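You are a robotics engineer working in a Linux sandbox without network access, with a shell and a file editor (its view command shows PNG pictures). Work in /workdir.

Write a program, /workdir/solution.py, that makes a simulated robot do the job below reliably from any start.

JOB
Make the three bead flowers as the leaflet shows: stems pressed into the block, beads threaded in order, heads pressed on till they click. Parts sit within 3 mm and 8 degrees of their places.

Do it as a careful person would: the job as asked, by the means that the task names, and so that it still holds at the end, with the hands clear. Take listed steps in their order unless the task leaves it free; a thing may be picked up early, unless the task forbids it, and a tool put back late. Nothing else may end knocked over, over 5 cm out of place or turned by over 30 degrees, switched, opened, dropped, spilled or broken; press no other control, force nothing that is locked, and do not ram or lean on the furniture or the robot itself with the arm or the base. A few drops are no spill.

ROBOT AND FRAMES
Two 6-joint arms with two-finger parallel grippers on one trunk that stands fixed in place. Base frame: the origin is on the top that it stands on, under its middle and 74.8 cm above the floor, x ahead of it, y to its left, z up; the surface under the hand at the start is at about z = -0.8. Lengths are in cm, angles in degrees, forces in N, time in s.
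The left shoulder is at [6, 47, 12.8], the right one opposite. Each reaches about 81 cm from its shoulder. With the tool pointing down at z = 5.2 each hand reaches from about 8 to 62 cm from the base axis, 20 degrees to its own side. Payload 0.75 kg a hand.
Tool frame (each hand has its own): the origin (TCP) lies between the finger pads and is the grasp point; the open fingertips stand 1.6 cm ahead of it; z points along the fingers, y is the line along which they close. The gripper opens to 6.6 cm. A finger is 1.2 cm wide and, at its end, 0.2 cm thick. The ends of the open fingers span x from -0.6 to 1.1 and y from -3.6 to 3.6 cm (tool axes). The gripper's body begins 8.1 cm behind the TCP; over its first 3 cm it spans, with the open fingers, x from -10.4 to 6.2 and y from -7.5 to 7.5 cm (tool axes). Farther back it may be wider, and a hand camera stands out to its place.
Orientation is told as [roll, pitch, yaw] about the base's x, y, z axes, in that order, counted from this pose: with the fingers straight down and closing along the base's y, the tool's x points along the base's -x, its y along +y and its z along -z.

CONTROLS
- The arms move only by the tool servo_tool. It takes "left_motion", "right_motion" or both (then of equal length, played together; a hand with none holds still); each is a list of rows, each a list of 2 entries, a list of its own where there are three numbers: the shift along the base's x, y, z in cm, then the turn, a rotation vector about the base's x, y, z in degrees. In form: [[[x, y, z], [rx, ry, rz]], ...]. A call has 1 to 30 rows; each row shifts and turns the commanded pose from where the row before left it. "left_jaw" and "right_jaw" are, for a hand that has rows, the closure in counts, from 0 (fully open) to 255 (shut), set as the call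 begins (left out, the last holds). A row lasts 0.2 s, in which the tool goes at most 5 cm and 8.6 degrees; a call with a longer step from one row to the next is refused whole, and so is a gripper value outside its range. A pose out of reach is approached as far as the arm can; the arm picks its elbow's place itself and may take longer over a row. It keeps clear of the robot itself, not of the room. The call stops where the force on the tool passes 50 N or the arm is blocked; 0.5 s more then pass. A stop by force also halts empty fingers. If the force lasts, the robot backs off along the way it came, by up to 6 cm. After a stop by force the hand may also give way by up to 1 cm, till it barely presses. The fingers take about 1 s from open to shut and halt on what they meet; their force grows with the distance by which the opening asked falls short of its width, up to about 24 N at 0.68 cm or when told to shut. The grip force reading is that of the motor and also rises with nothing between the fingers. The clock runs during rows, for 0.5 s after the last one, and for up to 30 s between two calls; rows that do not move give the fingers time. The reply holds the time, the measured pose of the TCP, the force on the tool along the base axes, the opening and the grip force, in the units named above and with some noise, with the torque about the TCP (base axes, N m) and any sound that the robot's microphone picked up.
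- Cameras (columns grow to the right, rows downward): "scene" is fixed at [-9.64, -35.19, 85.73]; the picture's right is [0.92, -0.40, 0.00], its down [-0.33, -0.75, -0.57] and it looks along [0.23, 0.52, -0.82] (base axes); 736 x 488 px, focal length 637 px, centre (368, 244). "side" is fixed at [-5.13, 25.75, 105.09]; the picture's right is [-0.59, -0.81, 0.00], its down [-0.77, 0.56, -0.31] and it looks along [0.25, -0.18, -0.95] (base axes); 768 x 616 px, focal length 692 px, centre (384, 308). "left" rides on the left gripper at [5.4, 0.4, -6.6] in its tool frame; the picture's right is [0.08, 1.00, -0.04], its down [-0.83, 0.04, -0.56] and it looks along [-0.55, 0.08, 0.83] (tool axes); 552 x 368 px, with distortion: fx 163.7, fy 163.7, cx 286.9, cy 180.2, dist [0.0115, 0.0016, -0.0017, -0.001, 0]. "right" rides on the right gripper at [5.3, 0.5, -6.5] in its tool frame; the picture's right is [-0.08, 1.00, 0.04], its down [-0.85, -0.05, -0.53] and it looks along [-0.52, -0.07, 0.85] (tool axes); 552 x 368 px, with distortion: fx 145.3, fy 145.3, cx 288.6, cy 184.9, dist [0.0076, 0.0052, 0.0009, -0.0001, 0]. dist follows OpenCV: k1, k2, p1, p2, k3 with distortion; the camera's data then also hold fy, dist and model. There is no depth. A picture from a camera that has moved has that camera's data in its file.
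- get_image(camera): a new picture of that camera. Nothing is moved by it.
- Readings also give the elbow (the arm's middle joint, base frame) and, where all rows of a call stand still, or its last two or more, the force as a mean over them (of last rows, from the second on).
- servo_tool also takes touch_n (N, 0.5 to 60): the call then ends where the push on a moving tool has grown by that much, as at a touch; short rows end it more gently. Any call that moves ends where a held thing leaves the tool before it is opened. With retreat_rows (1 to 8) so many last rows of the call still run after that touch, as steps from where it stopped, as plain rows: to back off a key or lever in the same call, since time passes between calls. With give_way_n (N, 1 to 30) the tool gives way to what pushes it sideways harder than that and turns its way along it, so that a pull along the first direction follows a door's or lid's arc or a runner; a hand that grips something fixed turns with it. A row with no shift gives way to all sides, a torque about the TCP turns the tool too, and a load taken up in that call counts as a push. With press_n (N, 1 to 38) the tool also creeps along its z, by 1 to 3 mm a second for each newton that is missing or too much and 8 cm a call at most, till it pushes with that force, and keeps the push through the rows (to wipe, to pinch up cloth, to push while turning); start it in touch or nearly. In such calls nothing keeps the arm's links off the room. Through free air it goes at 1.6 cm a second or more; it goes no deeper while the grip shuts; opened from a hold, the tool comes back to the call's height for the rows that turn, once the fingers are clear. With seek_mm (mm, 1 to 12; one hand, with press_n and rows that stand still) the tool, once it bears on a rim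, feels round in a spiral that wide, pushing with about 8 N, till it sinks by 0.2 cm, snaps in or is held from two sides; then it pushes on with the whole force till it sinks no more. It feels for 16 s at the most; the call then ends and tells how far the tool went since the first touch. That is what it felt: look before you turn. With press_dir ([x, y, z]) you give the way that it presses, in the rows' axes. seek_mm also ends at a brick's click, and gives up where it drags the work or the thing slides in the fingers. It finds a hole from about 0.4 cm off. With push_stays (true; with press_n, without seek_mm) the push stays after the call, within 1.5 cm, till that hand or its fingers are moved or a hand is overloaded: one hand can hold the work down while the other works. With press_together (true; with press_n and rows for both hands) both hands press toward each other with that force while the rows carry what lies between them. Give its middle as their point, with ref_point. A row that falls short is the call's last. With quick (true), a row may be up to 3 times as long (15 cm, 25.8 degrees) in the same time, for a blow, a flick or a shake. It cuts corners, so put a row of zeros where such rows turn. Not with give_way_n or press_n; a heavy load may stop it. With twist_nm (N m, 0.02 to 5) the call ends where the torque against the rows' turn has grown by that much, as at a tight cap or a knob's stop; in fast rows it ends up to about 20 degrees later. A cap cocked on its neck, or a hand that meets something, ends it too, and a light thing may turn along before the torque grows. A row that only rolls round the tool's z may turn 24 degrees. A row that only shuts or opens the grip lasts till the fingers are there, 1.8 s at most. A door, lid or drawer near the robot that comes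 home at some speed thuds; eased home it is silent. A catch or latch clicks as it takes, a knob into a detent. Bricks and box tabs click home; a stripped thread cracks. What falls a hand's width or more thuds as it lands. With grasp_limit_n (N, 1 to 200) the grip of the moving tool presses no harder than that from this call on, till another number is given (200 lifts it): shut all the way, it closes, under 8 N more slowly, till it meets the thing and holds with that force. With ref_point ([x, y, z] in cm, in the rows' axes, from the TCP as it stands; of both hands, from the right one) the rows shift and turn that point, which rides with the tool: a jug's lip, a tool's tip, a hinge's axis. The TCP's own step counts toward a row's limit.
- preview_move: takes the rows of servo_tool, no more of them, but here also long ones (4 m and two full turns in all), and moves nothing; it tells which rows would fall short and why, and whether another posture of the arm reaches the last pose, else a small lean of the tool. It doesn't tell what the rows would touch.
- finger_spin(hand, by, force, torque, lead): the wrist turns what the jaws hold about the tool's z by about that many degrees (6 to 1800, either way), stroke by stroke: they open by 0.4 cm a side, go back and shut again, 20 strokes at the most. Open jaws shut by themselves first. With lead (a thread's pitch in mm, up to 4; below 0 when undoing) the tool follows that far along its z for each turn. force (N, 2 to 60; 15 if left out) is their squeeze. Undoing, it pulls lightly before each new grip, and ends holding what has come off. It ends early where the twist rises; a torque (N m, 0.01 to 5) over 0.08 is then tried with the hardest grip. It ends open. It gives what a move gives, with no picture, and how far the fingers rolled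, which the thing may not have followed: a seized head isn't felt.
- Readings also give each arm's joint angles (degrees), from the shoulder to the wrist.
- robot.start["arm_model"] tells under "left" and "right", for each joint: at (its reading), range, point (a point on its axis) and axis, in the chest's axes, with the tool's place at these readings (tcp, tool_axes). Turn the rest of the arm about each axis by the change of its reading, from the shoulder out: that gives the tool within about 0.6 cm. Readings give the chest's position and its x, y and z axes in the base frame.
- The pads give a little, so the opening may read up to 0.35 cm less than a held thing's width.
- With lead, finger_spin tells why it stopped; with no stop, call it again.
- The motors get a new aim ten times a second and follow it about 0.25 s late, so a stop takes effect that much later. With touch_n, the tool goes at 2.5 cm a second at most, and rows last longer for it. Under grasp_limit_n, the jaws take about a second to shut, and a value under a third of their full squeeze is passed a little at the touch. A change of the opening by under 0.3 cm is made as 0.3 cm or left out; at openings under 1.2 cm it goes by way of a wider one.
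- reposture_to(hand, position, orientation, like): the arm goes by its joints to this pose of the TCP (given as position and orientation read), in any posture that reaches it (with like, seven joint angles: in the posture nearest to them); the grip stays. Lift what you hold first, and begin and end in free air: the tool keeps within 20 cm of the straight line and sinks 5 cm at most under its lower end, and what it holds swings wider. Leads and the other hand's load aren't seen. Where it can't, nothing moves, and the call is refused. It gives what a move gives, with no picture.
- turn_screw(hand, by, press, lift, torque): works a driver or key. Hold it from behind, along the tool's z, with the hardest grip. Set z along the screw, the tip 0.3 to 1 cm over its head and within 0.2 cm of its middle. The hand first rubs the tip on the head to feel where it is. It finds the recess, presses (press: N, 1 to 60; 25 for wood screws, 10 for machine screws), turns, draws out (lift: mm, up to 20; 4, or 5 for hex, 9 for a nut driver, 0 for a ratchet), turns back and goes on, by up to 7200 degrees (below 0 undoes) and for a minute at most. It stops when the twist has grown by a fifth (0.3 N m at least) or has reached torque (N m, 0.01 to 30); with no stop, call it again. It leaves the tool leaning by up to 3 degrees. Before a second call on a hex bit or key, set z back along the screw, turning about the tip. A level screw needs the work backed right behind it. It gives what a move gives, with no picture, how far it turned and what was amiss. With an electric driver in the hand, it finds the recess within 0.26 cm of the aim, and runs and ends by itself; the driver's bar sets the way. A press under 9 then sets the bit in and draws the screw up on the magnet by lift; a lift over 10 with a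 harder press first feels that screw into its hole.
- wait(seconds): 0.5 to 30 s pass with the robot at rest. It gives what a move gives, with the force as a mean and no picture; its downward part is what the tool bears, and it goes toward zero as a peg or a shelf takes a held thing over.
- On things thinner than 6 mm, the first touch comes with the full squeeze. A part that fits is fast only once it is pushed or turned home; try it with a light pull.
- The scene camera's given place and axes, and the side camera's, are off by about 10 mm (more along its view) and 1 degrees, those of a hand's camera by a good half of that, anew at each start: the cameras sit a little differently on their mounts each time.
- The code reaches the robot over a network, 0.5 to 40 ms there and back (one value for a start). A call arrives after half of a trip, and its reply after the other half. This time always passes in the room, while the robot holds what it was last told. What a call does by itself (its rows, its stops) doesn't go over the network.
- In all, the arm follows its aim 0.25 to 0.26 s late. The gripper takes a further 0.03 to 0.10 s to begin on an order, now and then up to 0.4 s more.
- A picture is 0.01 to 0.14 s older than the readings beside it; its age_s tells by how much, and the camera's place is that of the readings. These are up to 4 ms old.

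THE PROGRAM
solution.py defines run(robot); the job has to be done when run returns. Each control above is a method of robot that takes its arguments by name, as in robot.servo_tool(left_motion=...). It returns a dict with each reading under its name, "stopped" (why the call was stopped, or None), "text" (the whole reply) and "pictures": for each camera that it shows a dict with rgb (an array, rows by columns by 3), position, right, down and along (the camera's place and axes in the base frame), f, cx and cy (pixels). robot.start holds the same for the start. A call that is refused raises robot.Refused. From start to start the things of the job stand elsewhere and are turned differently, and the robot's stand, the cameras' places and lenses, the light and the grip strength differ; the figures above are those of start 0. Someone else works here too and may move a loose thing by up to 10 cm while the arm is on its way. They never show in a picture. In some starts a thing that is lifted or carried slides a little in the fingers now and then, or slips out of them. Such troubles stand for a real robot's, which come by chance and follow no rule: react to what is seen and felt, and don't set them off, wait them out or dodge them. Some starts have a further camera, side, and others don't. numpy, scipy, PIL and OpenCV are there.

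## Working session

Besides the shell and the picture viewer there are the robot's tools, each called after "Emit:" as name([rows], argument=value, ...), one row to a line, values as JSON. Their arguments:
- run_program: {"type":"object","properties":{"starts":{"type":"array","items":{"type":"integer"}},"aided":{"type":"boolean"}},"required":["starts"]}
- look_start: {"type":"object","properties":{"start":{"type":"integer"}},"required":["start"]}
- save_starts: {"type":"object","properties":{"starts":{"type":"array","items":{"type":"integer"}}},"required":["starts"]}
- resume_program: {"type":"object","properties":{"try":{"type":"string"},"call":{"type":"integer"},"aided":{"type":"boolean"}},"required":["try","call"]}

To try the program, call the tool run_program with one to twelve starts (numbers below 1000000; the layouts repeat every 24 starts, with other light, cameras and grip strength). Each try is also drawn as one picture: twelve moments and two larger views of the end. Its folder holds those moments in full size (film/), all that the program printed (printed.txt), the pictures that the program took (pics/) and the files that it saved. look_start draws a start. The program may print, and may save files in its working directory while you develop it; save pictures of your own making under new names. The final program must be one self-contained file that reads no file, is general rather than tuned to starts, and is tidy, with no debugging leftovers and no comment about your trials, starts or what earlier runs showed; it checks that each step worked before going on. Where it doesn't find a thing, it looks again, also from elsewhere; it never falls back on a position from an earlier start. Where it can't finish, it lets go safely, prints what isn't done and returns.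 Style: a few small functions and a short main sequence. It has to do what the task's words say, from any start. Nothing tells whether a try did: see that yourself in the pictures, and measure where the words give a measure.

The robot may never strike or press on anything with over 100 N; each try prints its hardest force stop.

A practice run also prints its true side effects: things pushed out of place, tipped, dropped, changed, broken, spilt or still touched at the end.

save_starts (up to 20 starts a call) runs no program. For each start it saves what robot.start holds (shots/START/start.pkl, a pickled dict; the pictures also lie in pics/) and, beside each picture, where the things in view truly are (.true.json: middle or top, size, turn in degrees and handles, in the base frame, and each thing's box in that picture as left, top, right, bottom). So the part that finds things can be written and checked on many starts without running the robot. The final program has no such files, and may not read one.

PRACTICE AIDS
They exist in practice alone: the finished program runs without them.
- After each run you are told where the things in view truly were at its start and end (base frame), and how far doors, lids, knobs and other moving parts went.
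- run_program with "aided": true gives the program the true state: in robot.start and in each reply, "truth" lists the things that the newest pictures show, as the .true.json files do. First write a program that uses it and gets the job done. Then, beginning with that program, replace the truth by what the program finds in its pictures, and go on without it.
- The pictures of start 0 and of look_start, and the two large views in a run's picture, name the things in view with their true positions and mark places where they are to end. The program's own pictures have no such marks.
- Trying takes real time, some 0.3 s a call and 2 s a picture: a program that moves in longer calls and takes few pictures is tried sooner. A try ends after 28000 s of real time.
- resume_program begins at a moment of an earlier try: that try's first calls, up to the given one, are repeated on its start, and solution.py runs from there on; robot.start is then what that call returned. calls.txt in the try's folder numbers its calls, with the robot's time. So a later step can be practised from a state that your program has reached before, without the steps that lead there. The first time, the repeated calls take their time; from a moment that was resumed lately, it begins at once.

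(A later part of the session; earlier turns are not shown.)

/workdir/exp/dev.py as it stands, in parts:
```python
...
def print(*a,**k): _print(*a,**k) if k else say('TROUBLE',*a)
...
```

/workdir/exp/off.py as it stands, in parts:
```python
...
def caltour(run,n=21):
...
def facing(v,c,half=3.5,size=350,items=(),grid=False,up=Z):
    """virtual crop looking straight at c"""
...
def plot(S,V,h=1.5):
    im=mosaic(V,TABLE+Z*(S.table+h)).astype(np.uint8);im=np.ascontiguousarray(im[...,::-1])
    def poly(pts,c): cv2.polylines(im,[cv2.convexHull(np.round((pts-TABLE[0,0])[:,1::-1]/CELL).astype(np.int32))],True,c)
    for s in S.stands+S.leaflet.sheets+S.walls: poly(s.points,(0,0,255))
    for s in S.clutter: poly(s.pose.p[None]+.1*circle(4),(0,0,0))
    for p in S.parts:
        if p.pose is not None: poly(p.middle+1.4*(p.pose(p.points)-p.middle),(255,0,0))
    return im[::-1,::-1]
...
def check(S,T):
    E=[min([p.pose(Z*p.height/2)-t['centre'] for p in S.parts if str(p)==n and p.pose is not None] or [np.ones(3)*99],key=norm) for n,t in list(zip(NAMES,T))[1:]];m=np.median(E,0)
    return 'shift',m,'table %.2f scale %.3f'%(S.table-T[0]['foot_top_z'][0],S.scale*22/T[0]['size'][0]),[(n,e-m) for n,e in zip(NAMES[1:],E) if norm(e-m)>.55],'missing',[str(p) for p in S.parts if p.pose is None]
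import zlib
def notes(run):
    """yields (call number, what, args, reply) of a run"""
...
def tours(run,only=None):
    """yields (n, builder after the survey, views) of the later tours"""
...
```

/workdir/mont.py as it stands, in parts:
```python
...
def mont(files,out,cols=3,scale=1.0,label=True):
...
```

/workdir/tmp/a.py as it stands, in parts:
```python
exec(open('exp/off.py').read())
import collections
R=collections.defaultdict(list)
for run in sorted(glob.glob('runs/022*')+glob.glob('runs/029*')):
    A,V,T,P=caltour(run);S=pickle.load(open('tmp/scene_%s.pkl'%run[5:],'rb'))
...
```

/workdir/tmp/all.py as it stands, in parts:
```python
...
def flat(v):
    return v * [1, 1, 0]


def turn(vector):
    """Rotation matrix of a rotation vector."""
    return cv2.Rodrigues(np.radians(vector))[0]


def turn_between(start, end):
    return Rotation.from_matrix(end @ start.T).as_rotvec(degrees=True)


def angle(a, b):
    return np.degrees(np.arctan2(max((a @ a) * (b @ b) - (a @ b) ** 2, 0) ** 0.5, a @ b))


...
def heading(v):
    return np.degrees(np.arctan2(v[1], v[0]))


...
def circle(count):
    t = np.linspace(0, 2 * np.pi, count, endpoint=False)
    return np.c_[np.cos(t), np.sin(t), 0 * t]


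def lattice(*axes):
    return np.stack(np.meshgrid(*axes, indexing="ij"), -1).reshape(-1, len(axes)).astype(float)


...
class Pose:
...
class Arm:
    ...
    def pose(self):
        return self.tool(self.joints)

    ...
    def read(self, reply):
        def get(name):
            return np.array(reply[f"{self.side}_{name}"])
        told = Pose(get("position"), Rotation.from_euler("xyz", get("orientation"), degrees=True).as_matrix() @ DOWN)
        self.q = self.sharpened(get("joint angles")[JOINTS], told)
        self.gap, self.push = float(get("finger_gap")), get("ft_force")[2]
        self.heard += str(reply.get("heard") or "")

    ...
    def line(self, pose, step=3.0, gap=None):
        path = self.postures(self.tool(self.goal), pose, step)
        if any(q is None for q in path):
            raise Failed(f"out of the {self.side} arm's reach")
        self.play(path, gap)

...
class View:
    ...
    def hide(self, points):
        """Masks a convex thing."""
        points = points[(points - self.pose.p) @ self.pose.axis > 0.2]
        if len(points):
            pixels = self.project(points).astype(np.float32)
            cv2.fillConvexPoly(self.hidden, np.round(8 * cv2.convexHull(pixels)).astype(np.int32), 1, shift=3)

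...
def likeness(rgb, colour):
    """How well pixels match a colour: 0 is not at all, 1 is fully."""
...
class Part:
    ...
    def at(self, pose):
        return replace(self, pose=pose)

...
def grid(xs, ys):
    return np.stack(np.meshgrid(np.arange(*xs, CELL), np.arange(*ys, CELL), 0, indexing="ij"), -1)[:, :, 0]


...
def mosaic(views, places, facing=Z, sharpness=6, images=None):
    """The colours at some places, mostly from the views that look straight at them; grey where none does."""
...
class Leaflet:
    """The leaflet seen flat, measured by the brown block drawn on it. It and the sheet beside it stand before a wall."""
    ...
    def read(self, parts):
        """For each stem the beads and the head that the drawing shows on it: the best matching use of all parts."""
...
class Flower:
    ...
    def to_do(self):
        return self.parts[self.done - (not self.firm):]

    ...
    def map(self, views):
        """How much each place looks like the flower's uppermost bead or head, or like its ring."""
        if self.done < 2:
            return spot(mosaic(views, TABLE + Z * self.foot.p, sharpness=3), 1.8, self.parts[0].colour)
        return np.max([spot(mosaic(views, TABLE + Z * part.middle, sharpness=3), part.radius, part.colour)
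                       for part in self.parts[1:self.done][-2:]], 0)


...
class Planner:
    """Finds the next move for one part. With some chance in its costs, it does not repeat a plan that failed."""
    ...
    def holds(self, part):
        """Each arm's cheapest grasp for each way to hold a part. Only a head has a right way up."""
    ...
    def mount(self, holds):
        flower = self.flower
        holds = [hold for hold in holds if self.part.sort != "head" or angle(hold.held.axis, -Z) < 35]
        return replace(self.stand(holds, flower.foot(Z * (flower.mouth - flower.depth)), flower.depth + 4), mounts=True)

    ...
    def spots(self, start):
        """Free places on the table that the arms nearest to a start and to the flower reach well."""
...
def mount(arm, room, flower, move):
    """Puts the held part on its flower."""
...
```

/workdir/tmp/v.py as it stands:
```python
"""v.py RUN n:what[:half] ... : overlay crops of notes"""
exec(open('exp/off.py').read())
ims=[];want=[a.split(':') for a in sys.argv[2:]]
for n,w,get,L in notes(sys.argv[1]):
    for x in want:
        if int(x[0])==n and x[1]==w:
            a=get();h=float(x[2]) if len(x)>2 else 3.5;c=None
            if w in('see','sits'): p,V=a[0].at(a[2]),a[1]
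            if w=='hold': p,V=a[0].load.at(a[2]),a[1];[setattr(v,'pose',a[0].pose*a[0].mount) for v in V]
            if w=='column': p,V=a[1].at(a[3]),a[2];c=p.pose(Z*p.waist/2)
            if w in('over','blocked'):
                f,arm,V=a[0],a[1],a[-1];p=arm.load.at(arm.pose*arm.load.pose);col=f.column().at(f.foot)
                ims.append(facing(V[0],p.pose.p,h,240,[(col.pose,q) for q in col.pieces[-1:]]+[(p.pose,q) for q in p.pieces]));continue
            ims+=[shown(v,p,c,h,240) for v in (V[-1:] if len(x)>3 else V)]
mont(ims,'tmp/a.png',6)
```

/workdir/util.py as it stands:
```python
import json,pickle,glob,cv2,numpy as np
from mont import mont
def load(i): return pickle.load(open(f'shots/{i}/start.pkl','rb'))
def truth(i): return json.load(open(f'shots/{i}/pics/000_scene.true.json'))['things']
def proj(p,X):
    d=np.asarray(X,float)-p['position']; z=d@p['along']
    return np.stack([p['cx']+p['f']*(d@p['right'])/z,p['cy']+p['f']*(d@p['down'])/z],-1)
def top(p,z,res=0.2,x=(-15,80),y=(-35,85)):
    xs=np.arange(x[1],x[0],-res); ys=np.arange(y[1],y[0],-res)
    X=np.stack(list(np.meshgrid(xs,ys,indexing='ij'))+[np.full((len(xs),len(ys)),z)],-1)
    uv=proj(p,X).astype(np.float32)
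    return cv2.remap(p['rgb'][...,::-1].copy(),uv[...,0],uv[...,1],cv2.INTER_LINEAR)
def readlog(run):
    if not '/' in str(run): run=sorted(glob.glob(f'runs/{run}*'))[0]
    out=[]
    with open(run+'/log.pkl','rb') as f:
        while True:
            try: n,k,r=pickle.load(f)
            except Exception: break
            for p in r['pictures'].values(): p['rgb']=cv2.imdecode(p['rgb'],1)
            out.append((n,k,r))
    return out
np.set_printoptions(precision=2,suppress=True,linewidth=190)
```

View /workdir/tmp/a.png

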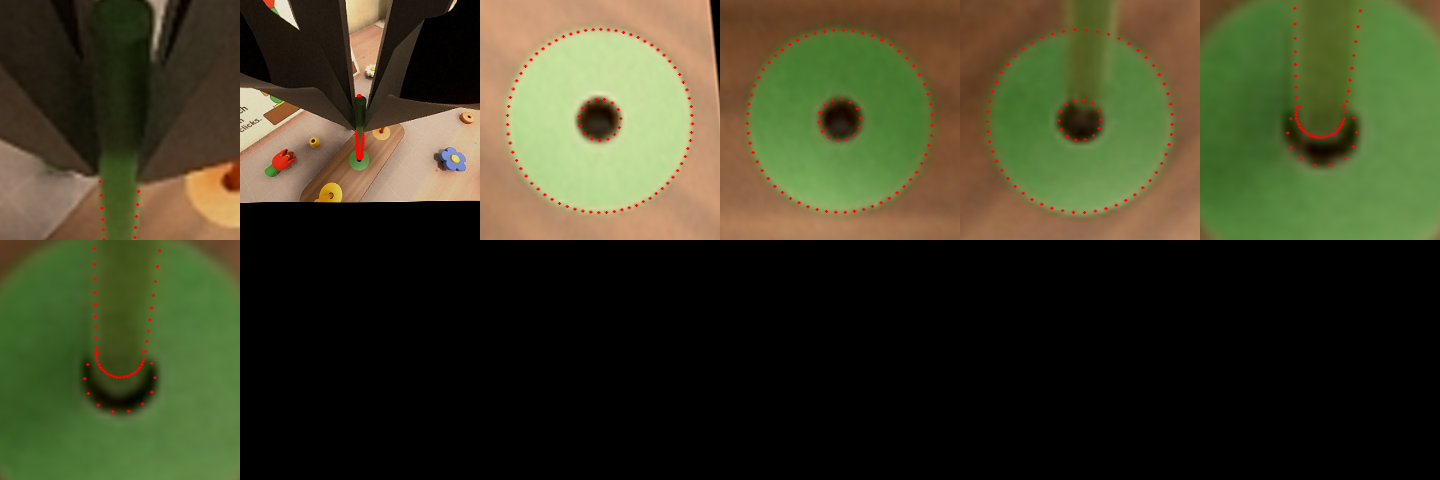

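```bash
cd /workdir && export OMP_NUM_THREADS=1 OPENBLAS_NUM_THREADS=1; cat > tmp/b.py <<'EOF'
"""b.py RUN lo hi what: raw crops round the ring's hole / stem tip"""
exec(open('exp/off.py').read())
ims=[]
for n,w,get,L in notes(sys.argv[1]):
    if int(sys.argv[2])<=n<=int(sys.argv[3]) and w in sys.argv[4].split(','):
        a=get();f,arm,V=a[0],a[1],a[-1];p=arm.load.at(arm.pose*arm.load.pose);e=a[2]
        F=np.array([np.cross(e.R[:,1],Z),e.R[:,1],Z]);d=F@(p.pose.p-f.foot(Z*f.mouth))
        im=facing(V[0],f.foot(Z*f.mouth),1.0,200,[(p.pose,q) for q in p.pieces])
        im=np.clip(255*(im/255.)**.6,0,255).astype(np.uint8)
        cv2.putText(im,'%d %.2f %.2f %.2f'%(n,*d),(2,195),0,.45,(0,0,0),1);ims.append(im)
mont(ims,'tmp/a.png',7)
EOF
python tmp/b.py 030_start90 160 612 blocked
```

```text
(no output)
```

View /workdir/tmp/a.png

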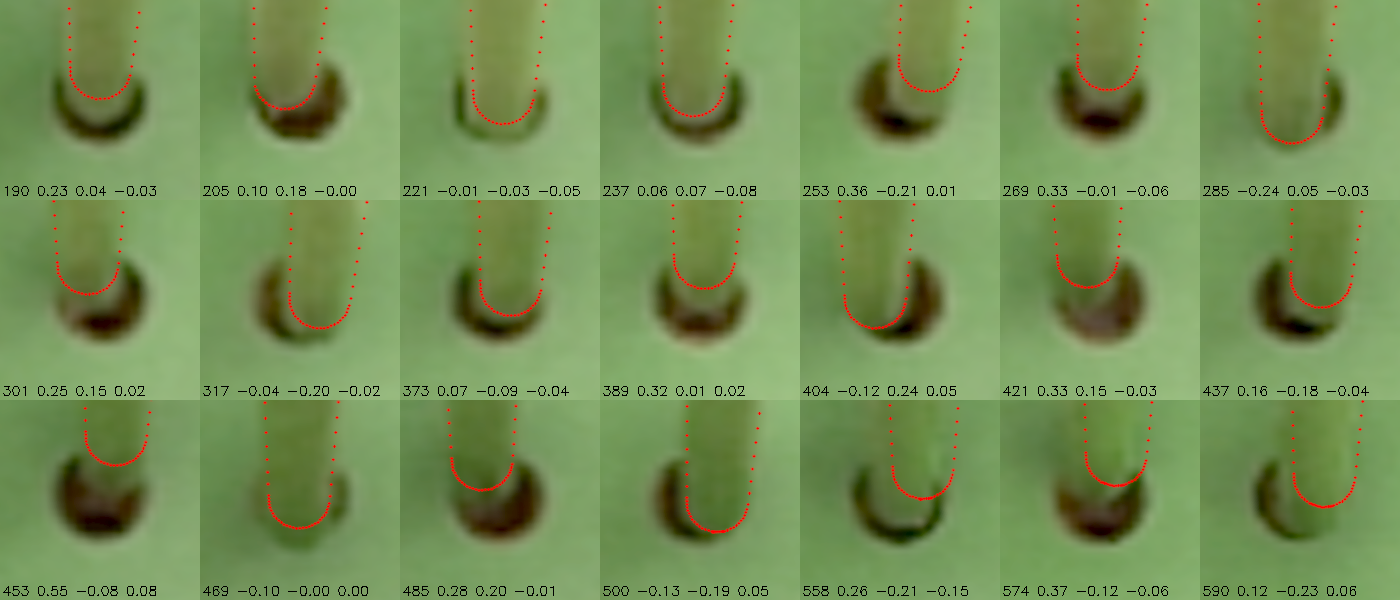

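```bash
cd /workdir && export OMP_NUM_THREADS=1 OPENBLAS_NUM_THREADS=1; cat > tmp/pk.py <<'EOF'
"""pk.py RUNS..: lateral offset at contact for each peck, and outcome -> tmp/pk.pkl"""
exec(open('exp/off.py').read())
out=[]
for run in sorted(sum([glob.glob(f'runs/{r}*') for r in sys.argv[1:]],[])):
    N=list(notes(run))
    for i,(n,w,get,L) in enumerate(N):
        if w!='over': continue
        f,arm,e,off,V=get();p=arm.load;F=np.array([np.cross(e.R[:,1],Z),e.R[:,1],Z]);tr=[]
        if i+1>=len(N): continue
        for k in range(n-1,min(N[i+1][0],n+8)+1):
            if 'left_position' in L[k][2]:
                arm.read(L[k][2]);tr.append(np.r_[F@(arm.pose(p.pose.p)-f.foot(Z*f.mouth)),arm.push])
        tr=np.array(tr);ok=N[i+1][1]=='in';j=np.argmin(abs(tr[:,2]-0.03))
        out.append((run[5:],n,p.sort,p.colour,f.scale,ok,tr[j],tr,off,angle(e.axis,-Z)))
pickle.dump(out,open('tmp/pk.pkl','wb'))
EOF
python tmp/pk.py 028 029 030; cat > tmp/pk2.py <<'EOF'
import pickle,numpy as np,cv2
o=pickle.load(open('tmp/pk.pkl','rb'));ims=[]
for name,sel in [('yellow stem',lambda r:r[2]=='stem' and r[3]=='yellow'),('orange stem',lambda r:r[2]=='stem' and r[3]=='orange'),('green stem',lambda r:r[2]=='stem' and r[3]=='green'),('bead',lambda r:r[2]=='bead'),('head',lambda r:r[2]=='head')]:
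    im=np.full((280,280,3),255,np.uint8);k=300
    for g in np.arange(-.4,.41,.1): c=(0,0,0) if abs(g)<.01 else (220,220,220);cv2.line(im,(int(140+g*k),0),(int(140+g*k),280),c);cv2.line(im,(0,int(140+g*k)),(280,int(140+g*k)),c)
    for r in filter(sel,o):
        a,s=r[6][:2];c=(int(140-s*k),int(140-a*k));cv2.circle(im,c,3,(0,160,0) if r[5] else (0,0,255),-1)
        if r[5] and r[2]!='bead': e=r[7][-1];cv2.line(im,c,(int(140-e[1]*k),int(140-e[0]*k)),(0,160,0))
    cv2.putText(im,name,(2,12),0,.45,(0,0,0));ims.append(im)
cv2.imwrite('tmp/a.png',np.hstack(ims))
for run in sorted({r[0] for r in o}):
    R=[r for r in o if r[0]==run];print(run,'%.3f'%R[0][4],*[s[0]+':'+''.join(r[3][0].upper() if r[5] else '.' for r in R if r[2]==s) for s in('stem','bead','head')])
EOF
python tmp/pk2.py
```

```text
028_start75 1.071 s:YOG b:GOPTPPGPGYOW h:BWR
028_start81 1.082 s:YOG b:GOPTPPGPGYOW h:BWR
029_start84 1.061 s:YOG b:GOPTTPPG h:
029_start85 0.989 s:YOG b:GOPTPPGPGYO......W h:
029_start86 0.982 s:Y..OG b:GOPTPPGPGYOW h:BWR
029_start87 1.023 s:Y.OG b: h:
029_start88 1.078 s:YOG b:GOPTPPGPGYOW h:BWR
029_start89 1.041 s:YOG b:GOPTPPGPGYOW h:BWR
030_start108 1.063 s:Y..O...........G b:GOPTPPGPGYOW h:BWR
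030_start109 0.987 s:YOG b:GOPTP.PGPGYOW h:BWR
030_start111 1.014 s:YOG b:G..OPTPPG.PGYOW h:BWR
030_start90 1.078 s:YO.....................G b:GOPTPPGPGYOW h:BW.R
030_start91 1.082 s:YOG b:GOPTPPGPGYOW h:BWR
030_start92 1.026 s:YOG b:GO.PTPPGPGYOW h:BWR
030_start93 1.024 s:..Y..OG b:GOPTPPGPGYOW h:BWR
030_start94 0.991 s:YOG b:GOPTPPGPGYOW h:B
030_start95 0.992 s:...YOG b:GOPTPPGPGYOW h:B
```

View /workdir/tmp/a.png

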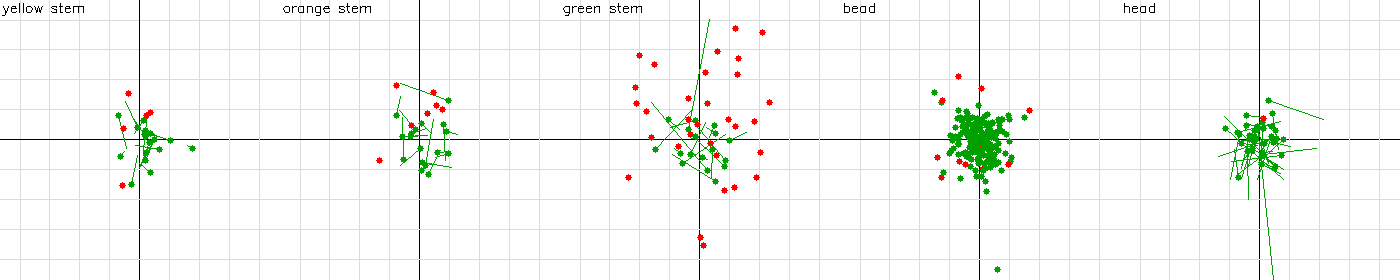

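```bash
cd /workdir && export OMP_NUM_THREADS=1 OPENBLAS_NUM_THREADS=1; python - <<'EOF'
import pickle,numpy as np
np.set_printoptions(precision=2,suppress=True,linewidth=200)
o=pickle.load(open('tmp/pk.pkl','rb'))
for run in ('030_start108','030_start93','030_start95','029_start86','030_start90'):
    print(run)
    for r in o:
        if r[0]==run and r[2]=='stem' and (np.hypot(*r[6][:2])<.2 or r[5]): print(' ',r[1],r[3],r[5],'tilt %.0f'%r[9],r[8],' '.join('(%.2f %.2f %.2f %.0f)'%tuple(t) for t in r[7][:5]))
EOF
python tmp/b.py 030_start108 190 420 blocked
```

```text
030_start108
  74 yellow True tilt 1 (0, 0) (0.03 0.04 0.30 2) (-0.00 -0.10 -0.05 4) (-0.01 -0.07 -0.38 2) (-0.05 -0.05 -0.65 4) (0.01 -0.07 -1.04 2)
  132 orange False tilt 1 (0, 0) (0.03 0.01 0.28 2) (0.10 -0.07 -0.09 2) (0.07 -0.07 -0.13 11)
  148 orange False tilt 1 (0.13, 0) (0.12 0.07 0.27 2) (0.18 0.08 -0.11 3) (0.19 0.08 -0.11 11)
  164 orange True tilt 1 (-0.13, 0) (-0.05 -0.03 0.30 2) (-0.12 -0.03 -0.11 2) (-0.06 -0.01 -0.38 3) (-0.07 -0.01 -0.72 2) (-0.07 -0.00 -0.98 2)
  223 green False tilt 3 (0, 0) (0.02 -0.02 0.31 1) (0.02 0.03 -0.11 3) (0.09 0.09 -0.11 12)
  255 green False tilt 3 (-0.13, 0) (-0.03 0.03 0.23 1) (0.05 0.01 -0.10 2) (0.02 0.03 -0.16 9)
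  271 green False tilt 3 (0, 0.13) (-0.06 0.12 0.32 1) (0.01 0.16 -0.08 3) (0.11 0.19 -0.08 11)
  287 green False tilt 3 (0, -0.13) (0.00 -0.15 0.19 1) (0.05 -0.12 -0.11 2) (0.15 -0.08 -0.12 10)
  319 green False tilt 0 (-0.27, 0) (-0.26 -0.08 0.33 2) (-0.21 -0.08 -0.09 4) (-0.17 -0.08 -0.09 12)
  351 green False tilt 1 (-0.15, -0.15) (-0.08 -0.14 0.29 3) (-0.16 -0.11 -0.13 4) (-0.08 -0.07 -0.14 10)
  410 green False tilt 1 (0, 0) (0.11 0.11 0.27 2) (0.14 0.12 -0.12 4) (0.14 0.04 -0.12 12)
  442 green True tilt 1 (-0.13, 0) (-0.18 -0.04 0.36 2) (-0.14 -0.05 -0.08 2) (-0.11 0.00 -0.37 1) (-0.08 0.00 -0.73 2) (-0.08 0.01 -0.95 1)
030_start93
  74 yellow False tilt 1 (0, 0) (0.05 0.04 0.40 3) (0.04 0.05 -0.01 2) (0.07 0.03 -0.07 9)
  90 yellow False tilt 1 (0.13, 0) (0.13 0.00 0.35 2) (0.16 0.04 -0.01 5) (0.17 0.04 -0.02 11)
  106 yellow True tilt 1 (-0.13, 0) (-0.15 0.03 0.32 2) (-0.15 0.03 -0.06 3) (-0.07 -0.00 -0.37 3) (-0.06 -0.00 -0.72 3) (-0.08 -0.01 -1.09 2)
  160 orange False tilt 1 (0, 0) (0.03 0.02 0.36 2) (0.05 0.03 0.07 1) (0.07 -0.02 -0.17 10)
  176 orange False tilt 1 (0.13, 0) (0.18 -0.05 0.36 1) (0.16 -0.05 0.01 2) (0.20 -0.04 -0.16 6)
  192 orange True tilt 1 (-0.13, 0) (-0.10 -0.01 0.47 2) (-0.07 -0.01 0.08 2) (-0.11 -0.02 -0.29 3) (-0.14 -0.01 -0.57 2) (-0.14 -0.00 -0.91 2)
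  247 green True tilt 1 (0, 0) (-0.05 -0.01 0.27 2) (0.01 0.01 -0.08 3) (-0.04 0.03 -0.39 2) (0.01 0.03 -0.70 2) (0.02 0.04 -1.00 2)
030_start95
  74 yellow False tilt 0 (0, 0) (0.04 -0.05 0.35 2) (0.08 -0.02 -0.10 2) (0.07 -0.03 -0.18 5) (0.17 0.04 -0.26 9)
  91 yellow False tilt 1 (0.13, 0) (0.17 -0.01 0.34 2) (0.09 -0.03 -0.03 1) (0.15 -0.02 -0.15 6) (0.38 -0.01 -0.15 13)
  108 yellow False tilt 2 (-0.13, 0) (-0.06 -0.04 0.30 2) (-0.15 0.06 -0.09 2) (-0.07 0.06 -0.25 5) (0.08 0.10 -0.26 9)
  125 yellow True tilt 2 (0, 0.13) (0.08 0.02 0.30 1) (0.01 -0.02 -0.05 2) (0.04 0.00 -0.43 2) (0.08 0.03 -0.70 2) (0.06 0.03 -1.04 2)
  183 orange True tilt 0 (0, 0) (-0.04 0.05 0.30 2) (0.08 0.08 0.06 1) (0.00 0.07 -0.31 2) (0.05 0.07 -0.33 5) (0.08 0.09 -0.73 1)
  242 green True tilt 1 (0, 0) (0.01 0.06 0.36 1) (0.07 0.10 0.04 2) (0.02 0.07 -0.23 2) (-0.00 0.09 -0.49 2) (-0.01 0.09 -0.84 2)
029_start86
  74 yellow True tilt 0 (0, 0) (-0.03 -0.03 0.32 2) (0.02 -0.01 -0.10 2) (0.03 -0.00 -0.38 3) (-0.03 -0.00 -0.68 1) (0.02 -0.01 -0.93 3)
  127 orange False tilt 0 (0, 0) (0.16 -0.02 0.77 2) (0.13 0.01 0.25 3) (0.09 -0.02 -0.05 2) (0.16 -0.02 -0.08 9)
  144 orange False tilt 0 (0.13, 0) (0.07 -0.06 0.28 2) (0.12 -0.05 -0.01 5) (0.13 -0.06 -0.02 10)
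  160 orange True tilt 0 (-0.13, 0) (-0.02 0.01 0.44 1) (-0.10 -0.01 0.02 2) (-0.12 -0.02 -0.33 2) (-0.11 -0.01 -0.61 2) (-0.12 -0.01 -0.79 2)
  213 green True tilt 0 (0, 0) (-0.05 -0.01 0.40 2) (-0.06 -0.01 0.00 2) (-0.04 -0.00 -0.23 2) (-0.07 -0.02 -0.54 3) (-0.01 -0.01 -0.90 3)
030_start90
  74 yellow True tilt 1 (0, 0) (-0.08 -0.01 0.28 2) (-0.07 -0.02 0.02 4) (-0.05 -0.01 -0.34 3) (-0.05 -0.01 -0.59 2) (-0.08 -0.02 -0.89 2)
  130 orange True tilt 1 (0, 0) (0.07 -0.01 0.49 1) (0.06 -0.01 0.09 2) (0.10 -0.00 -0.15 3) (0.02 0.00 -0.50 2) (0.05 -0.03 -0.82 2)
  187 green False tilt 2 (0, 0) (0.11 0.05 0.22 2) (0.07 0.04 -0.02 4) (0.23 0.04 -0.03 9)
  218 green False tilt 3 (-0.13, 0) (-0.18 -0.02 0.35 2) (-0.17 -0.04 -0.06 6) (-0.01 -0.03 -0.05 11)
  234 green False tilt 4 (0, 0.13) (0.11 0.07 0.41 3) (-0.02 0.07 -0.06 3) (0.06 0.07 -0.08 9)
  371 green False tilt 7 (0, 0) (0.02 -0.10 0.15 2) (0.07 -0.09 -0.04 8)
  386 green False tilt 8 (0.13, 0) (0.09 -0.01 0.28 2) (0.12 -0.02 0.03 4) (0.32 0.01 0.02 9)
  434 green False tilt 10 (0, -0.13) (0.02 -0.17 0.36 3) (0.06 -0.18 -0.01 2) (0.16 -0.18 -0.04 10)
  554 green False tilt 13 (0, 0) (-0.04 -0.07 0.31 3) (-0.05 -0.06 -0.04 3) (-0.02 -0.06 -0.18 4) (0.26 -0.21 -0.15 11)
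  603 green True tilt 16 (0, 0.13) (0.02 0.00 0.28 2) (-0.08 0.06 -0.10 3) (-0.06 0.01 -0.35 3) (-0.01 -0.01 -0.65 2) (-0.02 -0.02 -1.00 2)
```

View /workdir/tmp/a.png

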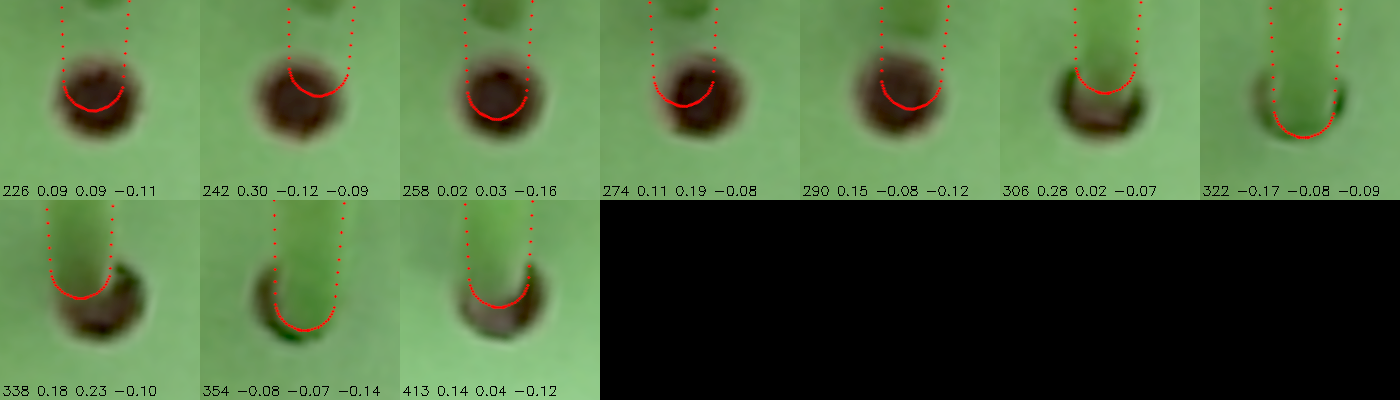

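```bash
cd /workdir && export OMP_NUM_THREADS=1 OPENBLAS_NUM_THREADS=1; awk '/MOVE/ && /green stem/ {c++} c==1' runs/030_start108/out.txt | grep "MOVE\|see\|grip\|hold\|!!" | head -12 | cut -c1-170;  awk '/MOVE/ && /green stem/ {c++} c==1' runs/029_start87/out.txt | head -12 | cut -c1-190; cat > tmp/c.py <<'EOF'
exec(open('exp/off.py').read())
for run,lo,hi in (('030_start108',205,218),):
  for n,w,get,L in notes(run):
    if w=='grip' and lo<=n<=hi:
        p,arm,g,held,m=get()
        for k in range(n-2,n+10):
            if 'left_position' in L[k][2]: arm.read(L[k][2]);print(k,L[k][0],(arm.pose.p-g.p).round(2),(arm.pose(held.p)-g(held.p)).round(2),turn_between(g.R,arm.pose.R).round(1),L[k][2]['left_ft_force'],arm.gap,L[k][2]['left_grasp_force'])
EOF
python tmp/c.py; python tmp/v.py 030_start108 217:hold:8 
```

```text
[195 199s] MOVE green stem left mount 1.62 [53.39 58.59 12.74] 0 -> [29.64 22.82 13.35] 1
[203 207s]    see 3 moved [-0.18 -0.11  0.4 ] lean 3.00 cert 0.88 err [nan nan nan] None
[209 213s]    grip miss [ 0.    0.01 -0.03] gap 0.48 0.69 push 2.60 err [nan nan nan] None
[217 222s]    hold 3 mid [ 0.04 -0.03  0.03] turn [ 1.2  1.1 -0. ] cert 0.50 err [nan nan nan] None
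[233 234s]    hold 3 mid [-0.02  0.    0.01] turn [ 0.1 -0.4 -0. ] cert 0.56 err [nan nan nan] None
[249 247s]    hold 3 mid [ 0.01 -0.    0.01] turn [-0.1  0.4 -0. ] cert 0.54 err [nan nan nan] None
[265 259s]    hold 3 mid [0.   0.   0.01] turn [ 0.   0.3 -0. ] cert 0.55 err [nan nan nan] None
[281 271s]    hold 3 mid [-0.02  0.    0.01] turn [-0.1 -0.3  0. ] cert 0.56 err [nan nan nan] None
[297 283s]    hold 3 mid [-0.12  0.02 -0.04] turn [-0.7 -2.7  0. ] cert 0.97 err [nan nan nan] None
[313 295s]    hold 3 mid [ 0.01 -0.    0.  ] turn [-0.1  0.3 -0. ] cert 0.96 err [nan nan nan] None
[329 308s]    hold 3 mid [ 0.01 -0.    0.  ] turn [-0.1  0.3 -0. ] cert 0.96 err [nan nan nan] None
[345 320s]    hold 3 mid [ 0.01 -0.    0.  ] turn [-0.   0.1 -0. ] cert 0.95 err [nan nan nan] None
[174 187s] MOVE green stem left mount 1.71 [55.25 40.04 12.54] 0 -> [27.2   6.96 13.55] 2
[181 194s]    see 3 moved [-0.45  0.28  0.03] lean 1.16 cert 0.53 err [nan nan nan] None
[187 200s]    grip miss [-0.04  0.03  0.05] gap 0.49 0.62 push 0.80 err [nan nan nan] None
[195 208s]    hold 3 mid [-0.11 -0.07 -0.04] turn [-0.2 -2.3  0. ] cert 0.86 err [nan nan nan] None
[195 208s]    column [-0.04 -0.06  0.06] lean [-0.  -0.1] share 0.68 [0.6 1. ] err
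[201 212s]    OVER (0, 0) col [ 0.01 -0.01] miss [0.06 0.03 0.35] true None
[206 216s]       probe -0.01/0 -0.37/2 -0.68/0 -0.98/1 -1.19/5
[207 217s]    in [ 0.2  -0.35  1.07] push 16.00 gap 0.49 err [nan nan nan] None
207 servo_tool [-0.05 -0.04  0.43] [0.02 0.05 0.42] [ 0.4 -0.3  0.1] [-0.4, -0.4, 1.6] 2.51 0.0
208 servo_tool [ 0.02 -0.03  0.04] [0.1  0.06 0.03] [ 0.4 -0.3  0.2] [0.8, -0.8, 1.7] 2.51 0.2
209 servo_tool [ 0.   -0.01 -0.03] [ 0.07  0.09 -0.04] [ 0.4 -0.3  0.2] [1.0, -0.2, 2.6] 0.48 32.0
210 servo_tool [-0.06 -0.03  5.66] [-0.09  0.01  5.65] [ 0.2  0.1 -0. ] [-5.8, -2.2, -2.2] 0.48 32.4
211 servo_tool [-23.58 -35.68   6.42] [-23.13 -34.51   6.38] [  0.3  -3.4 -99.7] [3.1, -3.1, 1.0] 0.48 32.2
212 servo_tool [-17.25 -37.5    6.42] [-16.84 -36.31   6.38] [  0.2  -3.2 -99.7] [-3.4, 2.5, -1.6] 0.48 32.0
214 servo_tool [-24.49 -38.93   6.52] [-24.03 -37.77   6.48] [   0.2   -3.5 -100.2] [3.2, -3.5, 3.2] 0.48 32.2
216 servo_tool [-23.6  -35.67   6.59] [-23.14 -34.52   6.55] [  0.2  -3.5 -99.7] [2.6, -3.5, 0.9] 0.48 31.7
218 servo_tool [-23.56 -35.67   4.56] [-22.69 -34.65   4.51] [   1.3   -5.3 -100.1] [4.1, -3.2, 1.5] 0.48 32.3
```

```bash
cd /workdir && cat tmp/h.py; grep -h "hold " runs/0{28,29,30}*/out.txt | sed 's/[][]/ /g' | awk '{m=sqrt($6^2+$7^2+$8^2); t=sqrt($10^2+$11^2); if (m>0.25||t>4||$14<0.4) print}' | cut -c1-110 | head -30
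```

```text
"""close-up regression"""
exec(open('exp/off.py').read())
from multiprocessing import Pool
import collections
note=lambda *a:None
def one(run):
    out=[];rng=np.random.default_rng(0);arm=None
    for n,w,get,L in notes(run):
        tag=run[-2:]+':%d'%n
        if w=='scene' and n>400 and run[-2:] in('84','85','87') and run[5:8]=='029': break
        if w=='see':
            p,V,pose,c=get();q,c=locate(V,p,1.4,1.2);out.append(('see',c,tag,str(p)))
            q2,c2=locate(V,p.at(q+rng.choice([-.6,.6],3)*[1,1,1.5]),1.4,1.2);out.append(('-conv',-norm(q2(Z*p.waist)-q(Z*p.waist)),tag,str(p)))
        if w=='sits':
            p,V,pose,c=get();out.append(('sits%d'%len(V),locate(V,replace(p,pieces=[x for x in p.pieces if x.colour]),.6,.4)[1],tag,str(p)))
        if w=='hold': arm=get()[0];nh=n
        if w=='column':
            f,p,V,pose,c=get()
            if arm and nh==n:
                for v in V: v.hide(v.tool(arm.load.pose(arm.load.points)))
                p=f.parts[f.done];p=replace(p,pose=pose*Pose(Z*f.seat(f.done)),pieces=[x for x in p.pieces if x.colour])
                out.append(('-not3',-locate(V,p,.6,.4)[1],tag,str(p)));out.append(('-not1',-max(locate([v],p,.6,.4)[1] for v in V[1:]),tag,str(p)))
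    return out
R=collections.defaultdict(list)
with Pool(2) as P:
    for o in P.map(one,sorted(sum([glob.glob('runs/'+a+'*') for a in sys.argv[1:]],[])),1):
        for k,*x in o: R[k].append(x)
for k,v in R.items():
    v.sort();print(k,len(v),'med %.2f'%v[len(v)//2][0],' '.join('%.2f(%s %s)'%(a,t,s[:3]+s.split()[1][0]) for a,t,s in v[:8]))
 420 421s     hold 3 mid  -0.22  0.03  0.17  turn   0.   0.7 -0.1  cert 0.83 err  -0.29 -0.13 -0.12  1
 792 772s     hold 1 mid   0.09  0.2  -0.01  turn  -0.  -0.1 -0.   cert 0.34 err  nan nan nan  None
 768 721s     hold 3 mid  0.05 0.02 0.32  turn  -1.  -0.9  0.   cert 0.37 err  nan nan nan  None
 453 518s     hold 3 mid   0.18  0.07 -0.39  turn  -0.3  1.1  0.   cert 0.72 err  nan nan nan  None
 626 728s     hold 3 mid  -0.    0.03  0.01  turn  -0.1  0.1 -0.   cert 0.13 err  nan nan nan  None
 679 801s     hold 3 mid  0.69 0.07 0.27  turn  -0.6 -0.7 -0.2  cert 0.71 err  nan nan nan  None
 775 914s     hold 3 mid  -0.18  0.06 -0.53  turn   0.1  1.  -0.   cert 0.62 err  nan nan nan  None
 848 981s     hold 3 mid  -0.13  0.08 -0.09  turn  -0.  -0.1  0.   cert 0.12 err  nan nan nan  None
 672 658s     hold 3 mid  -0.17 -0.05 -0.51  turn  -0.  -0.2  0.   cert 0.47 err  nan nan nan  None
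 855 830s     hold 1 mid  0.12 0.02 0.11  turn   0.1 -0.1  0.2  cert 0.36 err  nan nan nan  None
 489 479s     hold 3 mid  -0.23 -0.02  0.1   turn   0.3 -0.4 -0.4  cert 0.68 err  nan nan nan  None
 503 479s     hold 3 mid  -0.04  0.04  0.15  turn  -0.1 -0.6 -0.1  cert 0.39 err  nan nan nan  None
 855 806s     hold 3 mid  0.04 0.01 0.27  turn  0.5 0.1 0.   cert 0.39 err  nan nan nan  None
 426 419s     hold 3 mid  -0.04  0.33 -0.02  turn   0.6  0.5 -0.2  cert 0.69 err  nan nan nan  None
 555 534s     hold 3 mid  -0.18  0.01  0.21  turn   0.1  0.1 -0.7  cert 0.65 err  nan nan nan  None
 860 834s     hold 3 mid  -0.11  0.33  0.08  turn  0.6 1.  2.2  cert 0.87 err  nan nan nan  None
 622 600s     hold 3 mid  -0.23  0.05 -0.29  turn  -0.3  0.2 -0.7  cert 0.73 err  nan nan nan  None
 839 802s     hold 3 mid   0.02  0.08 -0.35  turn   0.4  1.7 -0.2  cert 0.86 err  nan nan nan  None
```

```bash
cd /workdir && export OMP_NUM_THREADS=1 OPENBLAS_NUM_THREADS=1; cat > tmp/d.py <<'EOF'
exec(open('exp/off.py').read())
for n,B,V in tours('030_start94'):
    if n>759: break
S=B.scene;cv2.imwrite('tmp/a.png',cv2.resize(plot(S,V),None,fx=2,fy=2))
f=[f for f in S.flowers if f.to_do and str(f.to_do[0])=='white head'][0];p=f.to_do[0];print(n,p.pose.p,p.upright,f.foot.p,f.mouth)
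pl=Planner(S,B.arms,f,0);H=pl.holds(p)
tl=lambda g:round(np.degrees(np.arcsin(-g.R[2,0])))
print([(h.arm.side[0],round(h.cost,1),tl(h.grasp)) for h in H]);print(pl.mount(H).cost,list(pl.spots(p.pose.p)))
pickle.dump((S,[{k:v for k,v in vars(a).items()} for a in B.arms]),open('tmp/s94.pkl','wb'))
EOF
python tmp/d.py
```

```text
805 [57.41 47.13 -0.05] True [29.33 19.09  3.16] 10.252292226905992
[('l', np.float64(inf), -30), ('l', np.float64(inf), -20), ('l', np.float64(inf), -10), ('l', np.float64(inf), 0), ('l', np.float64(inf), 10), ('l', np.float64(inf), 20), ('l', np.float64(inf), 30), ('l', np.float64(inf), 40), ('r', np.float64(inf), -30), ('r', np.float64(inf), -20), ('r', np.float64(inf), -10), ('r', np.float64(inf), 0), ('r', np.float64(inf), 10), ('r', np.float64(inf), 20), ('r', np.float64(inf), 30), ('r', np.float64(inf), 40)]
inf [array([47.  , 49.5 , -0.01]), array([39.5 , 48.  , -0.01]), array([33.5 , 43.5 , -0.01]), array([35.  ,  9.  , -0.01])]
```

View /workdir/tmp/a.png

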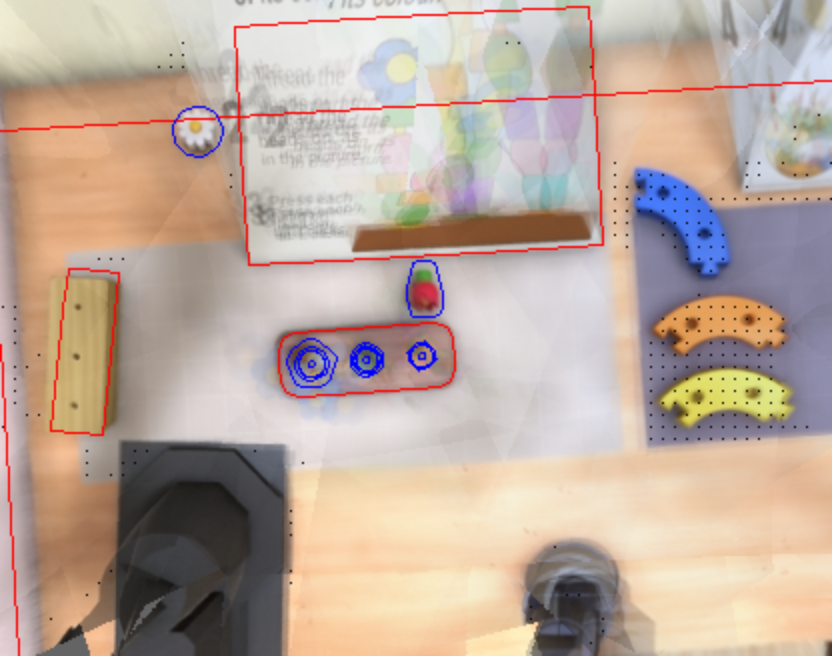

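```bash
cd /workdir && export OMP_NUM_THREADS=1 OPENBLAS_NUM_THREADS=1; cat tmp/s.py; cat > tmp/w.py <<'EOF'
exec(open('exp/off.py').read())
from multiprocessing import Pool
def one(run):
    A,V,T,P=caltour(run);Lf=Leaflet(V,P);w=Lf.zoom*22
    for view in V:
        for sheet in Lf.sheets: view.hide(sheet.pose(lattice(np.linspace(-1, 1, 9), np.linspace(-0.7, 1, 9), [1]) * sheet.half))
    fr=Pose(flat(Lf.pose.p),turn(Z*heading(-Lf.pose.axis)));G=grid((12,36),(-40,45))
    im=mosaic(V,fr(G)+Z*T[0]['foot_top_z'][0]);wood=likeness(im,'wood')[:,::4];drop=np.sort(wood[:-6]-wood[6:],1)[:,-15];e=3+np.argmax(drop)
    im=np.ascontiguousarray(im.astype(np.uint8)[...,::-1]);im[e,::6]=(0,0,255);im[int((.62*w-12)*4),::6]=(255,0,0);im=np.ascontiguousarray(im[::-1,::-1])
    cv2.putText(im,'%s %.1f %.2fw d%.2f'%(run[-2:],12+e/4,(12+e/4)/w,drop.max()),(120,90),0,.4,(0,0,255));return im
with Pool(2) as P: ims=P.map(one,sorted(glob.glob('runs/022*')+glob.glob('runs/029*')+glob.glob('runs/030_start9*')),1)
mont(ims,'tmp/a.png',4)
EOF
python tmp/w.py
```

```text
exec(open('exp/off.py').read())
from multiprocessing import Pool
if sys.argv[-1]!='v': say=lambda *a:None
def one(run):
    A,V,T,P=caltour(run);t=time.time()
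    try: S=Scene(V,P)
    except Failed as e: return print(run,e)
    c=check(S,T);bad=[(n,e.round(1).tolist()) for n,e in c[3] if norm(e)>1]
    ly=[str(p) for p in S.parts if p.pose and p.upright==(p.colour=='red')]
    print(run[-3:],*([bad,c[5],ly] if bad or c[5] or ly else []),end=' | ',flush=True);pickle.dump(S,open('tmp/scene_%s.pkl'%run[5:],'wb'))
with Pool(2) as P: P.map(one,sorted(sum([glob.glob('runs/'+a+'*') for a in sys.argv[1:] if a!='v'],[])),1)
```

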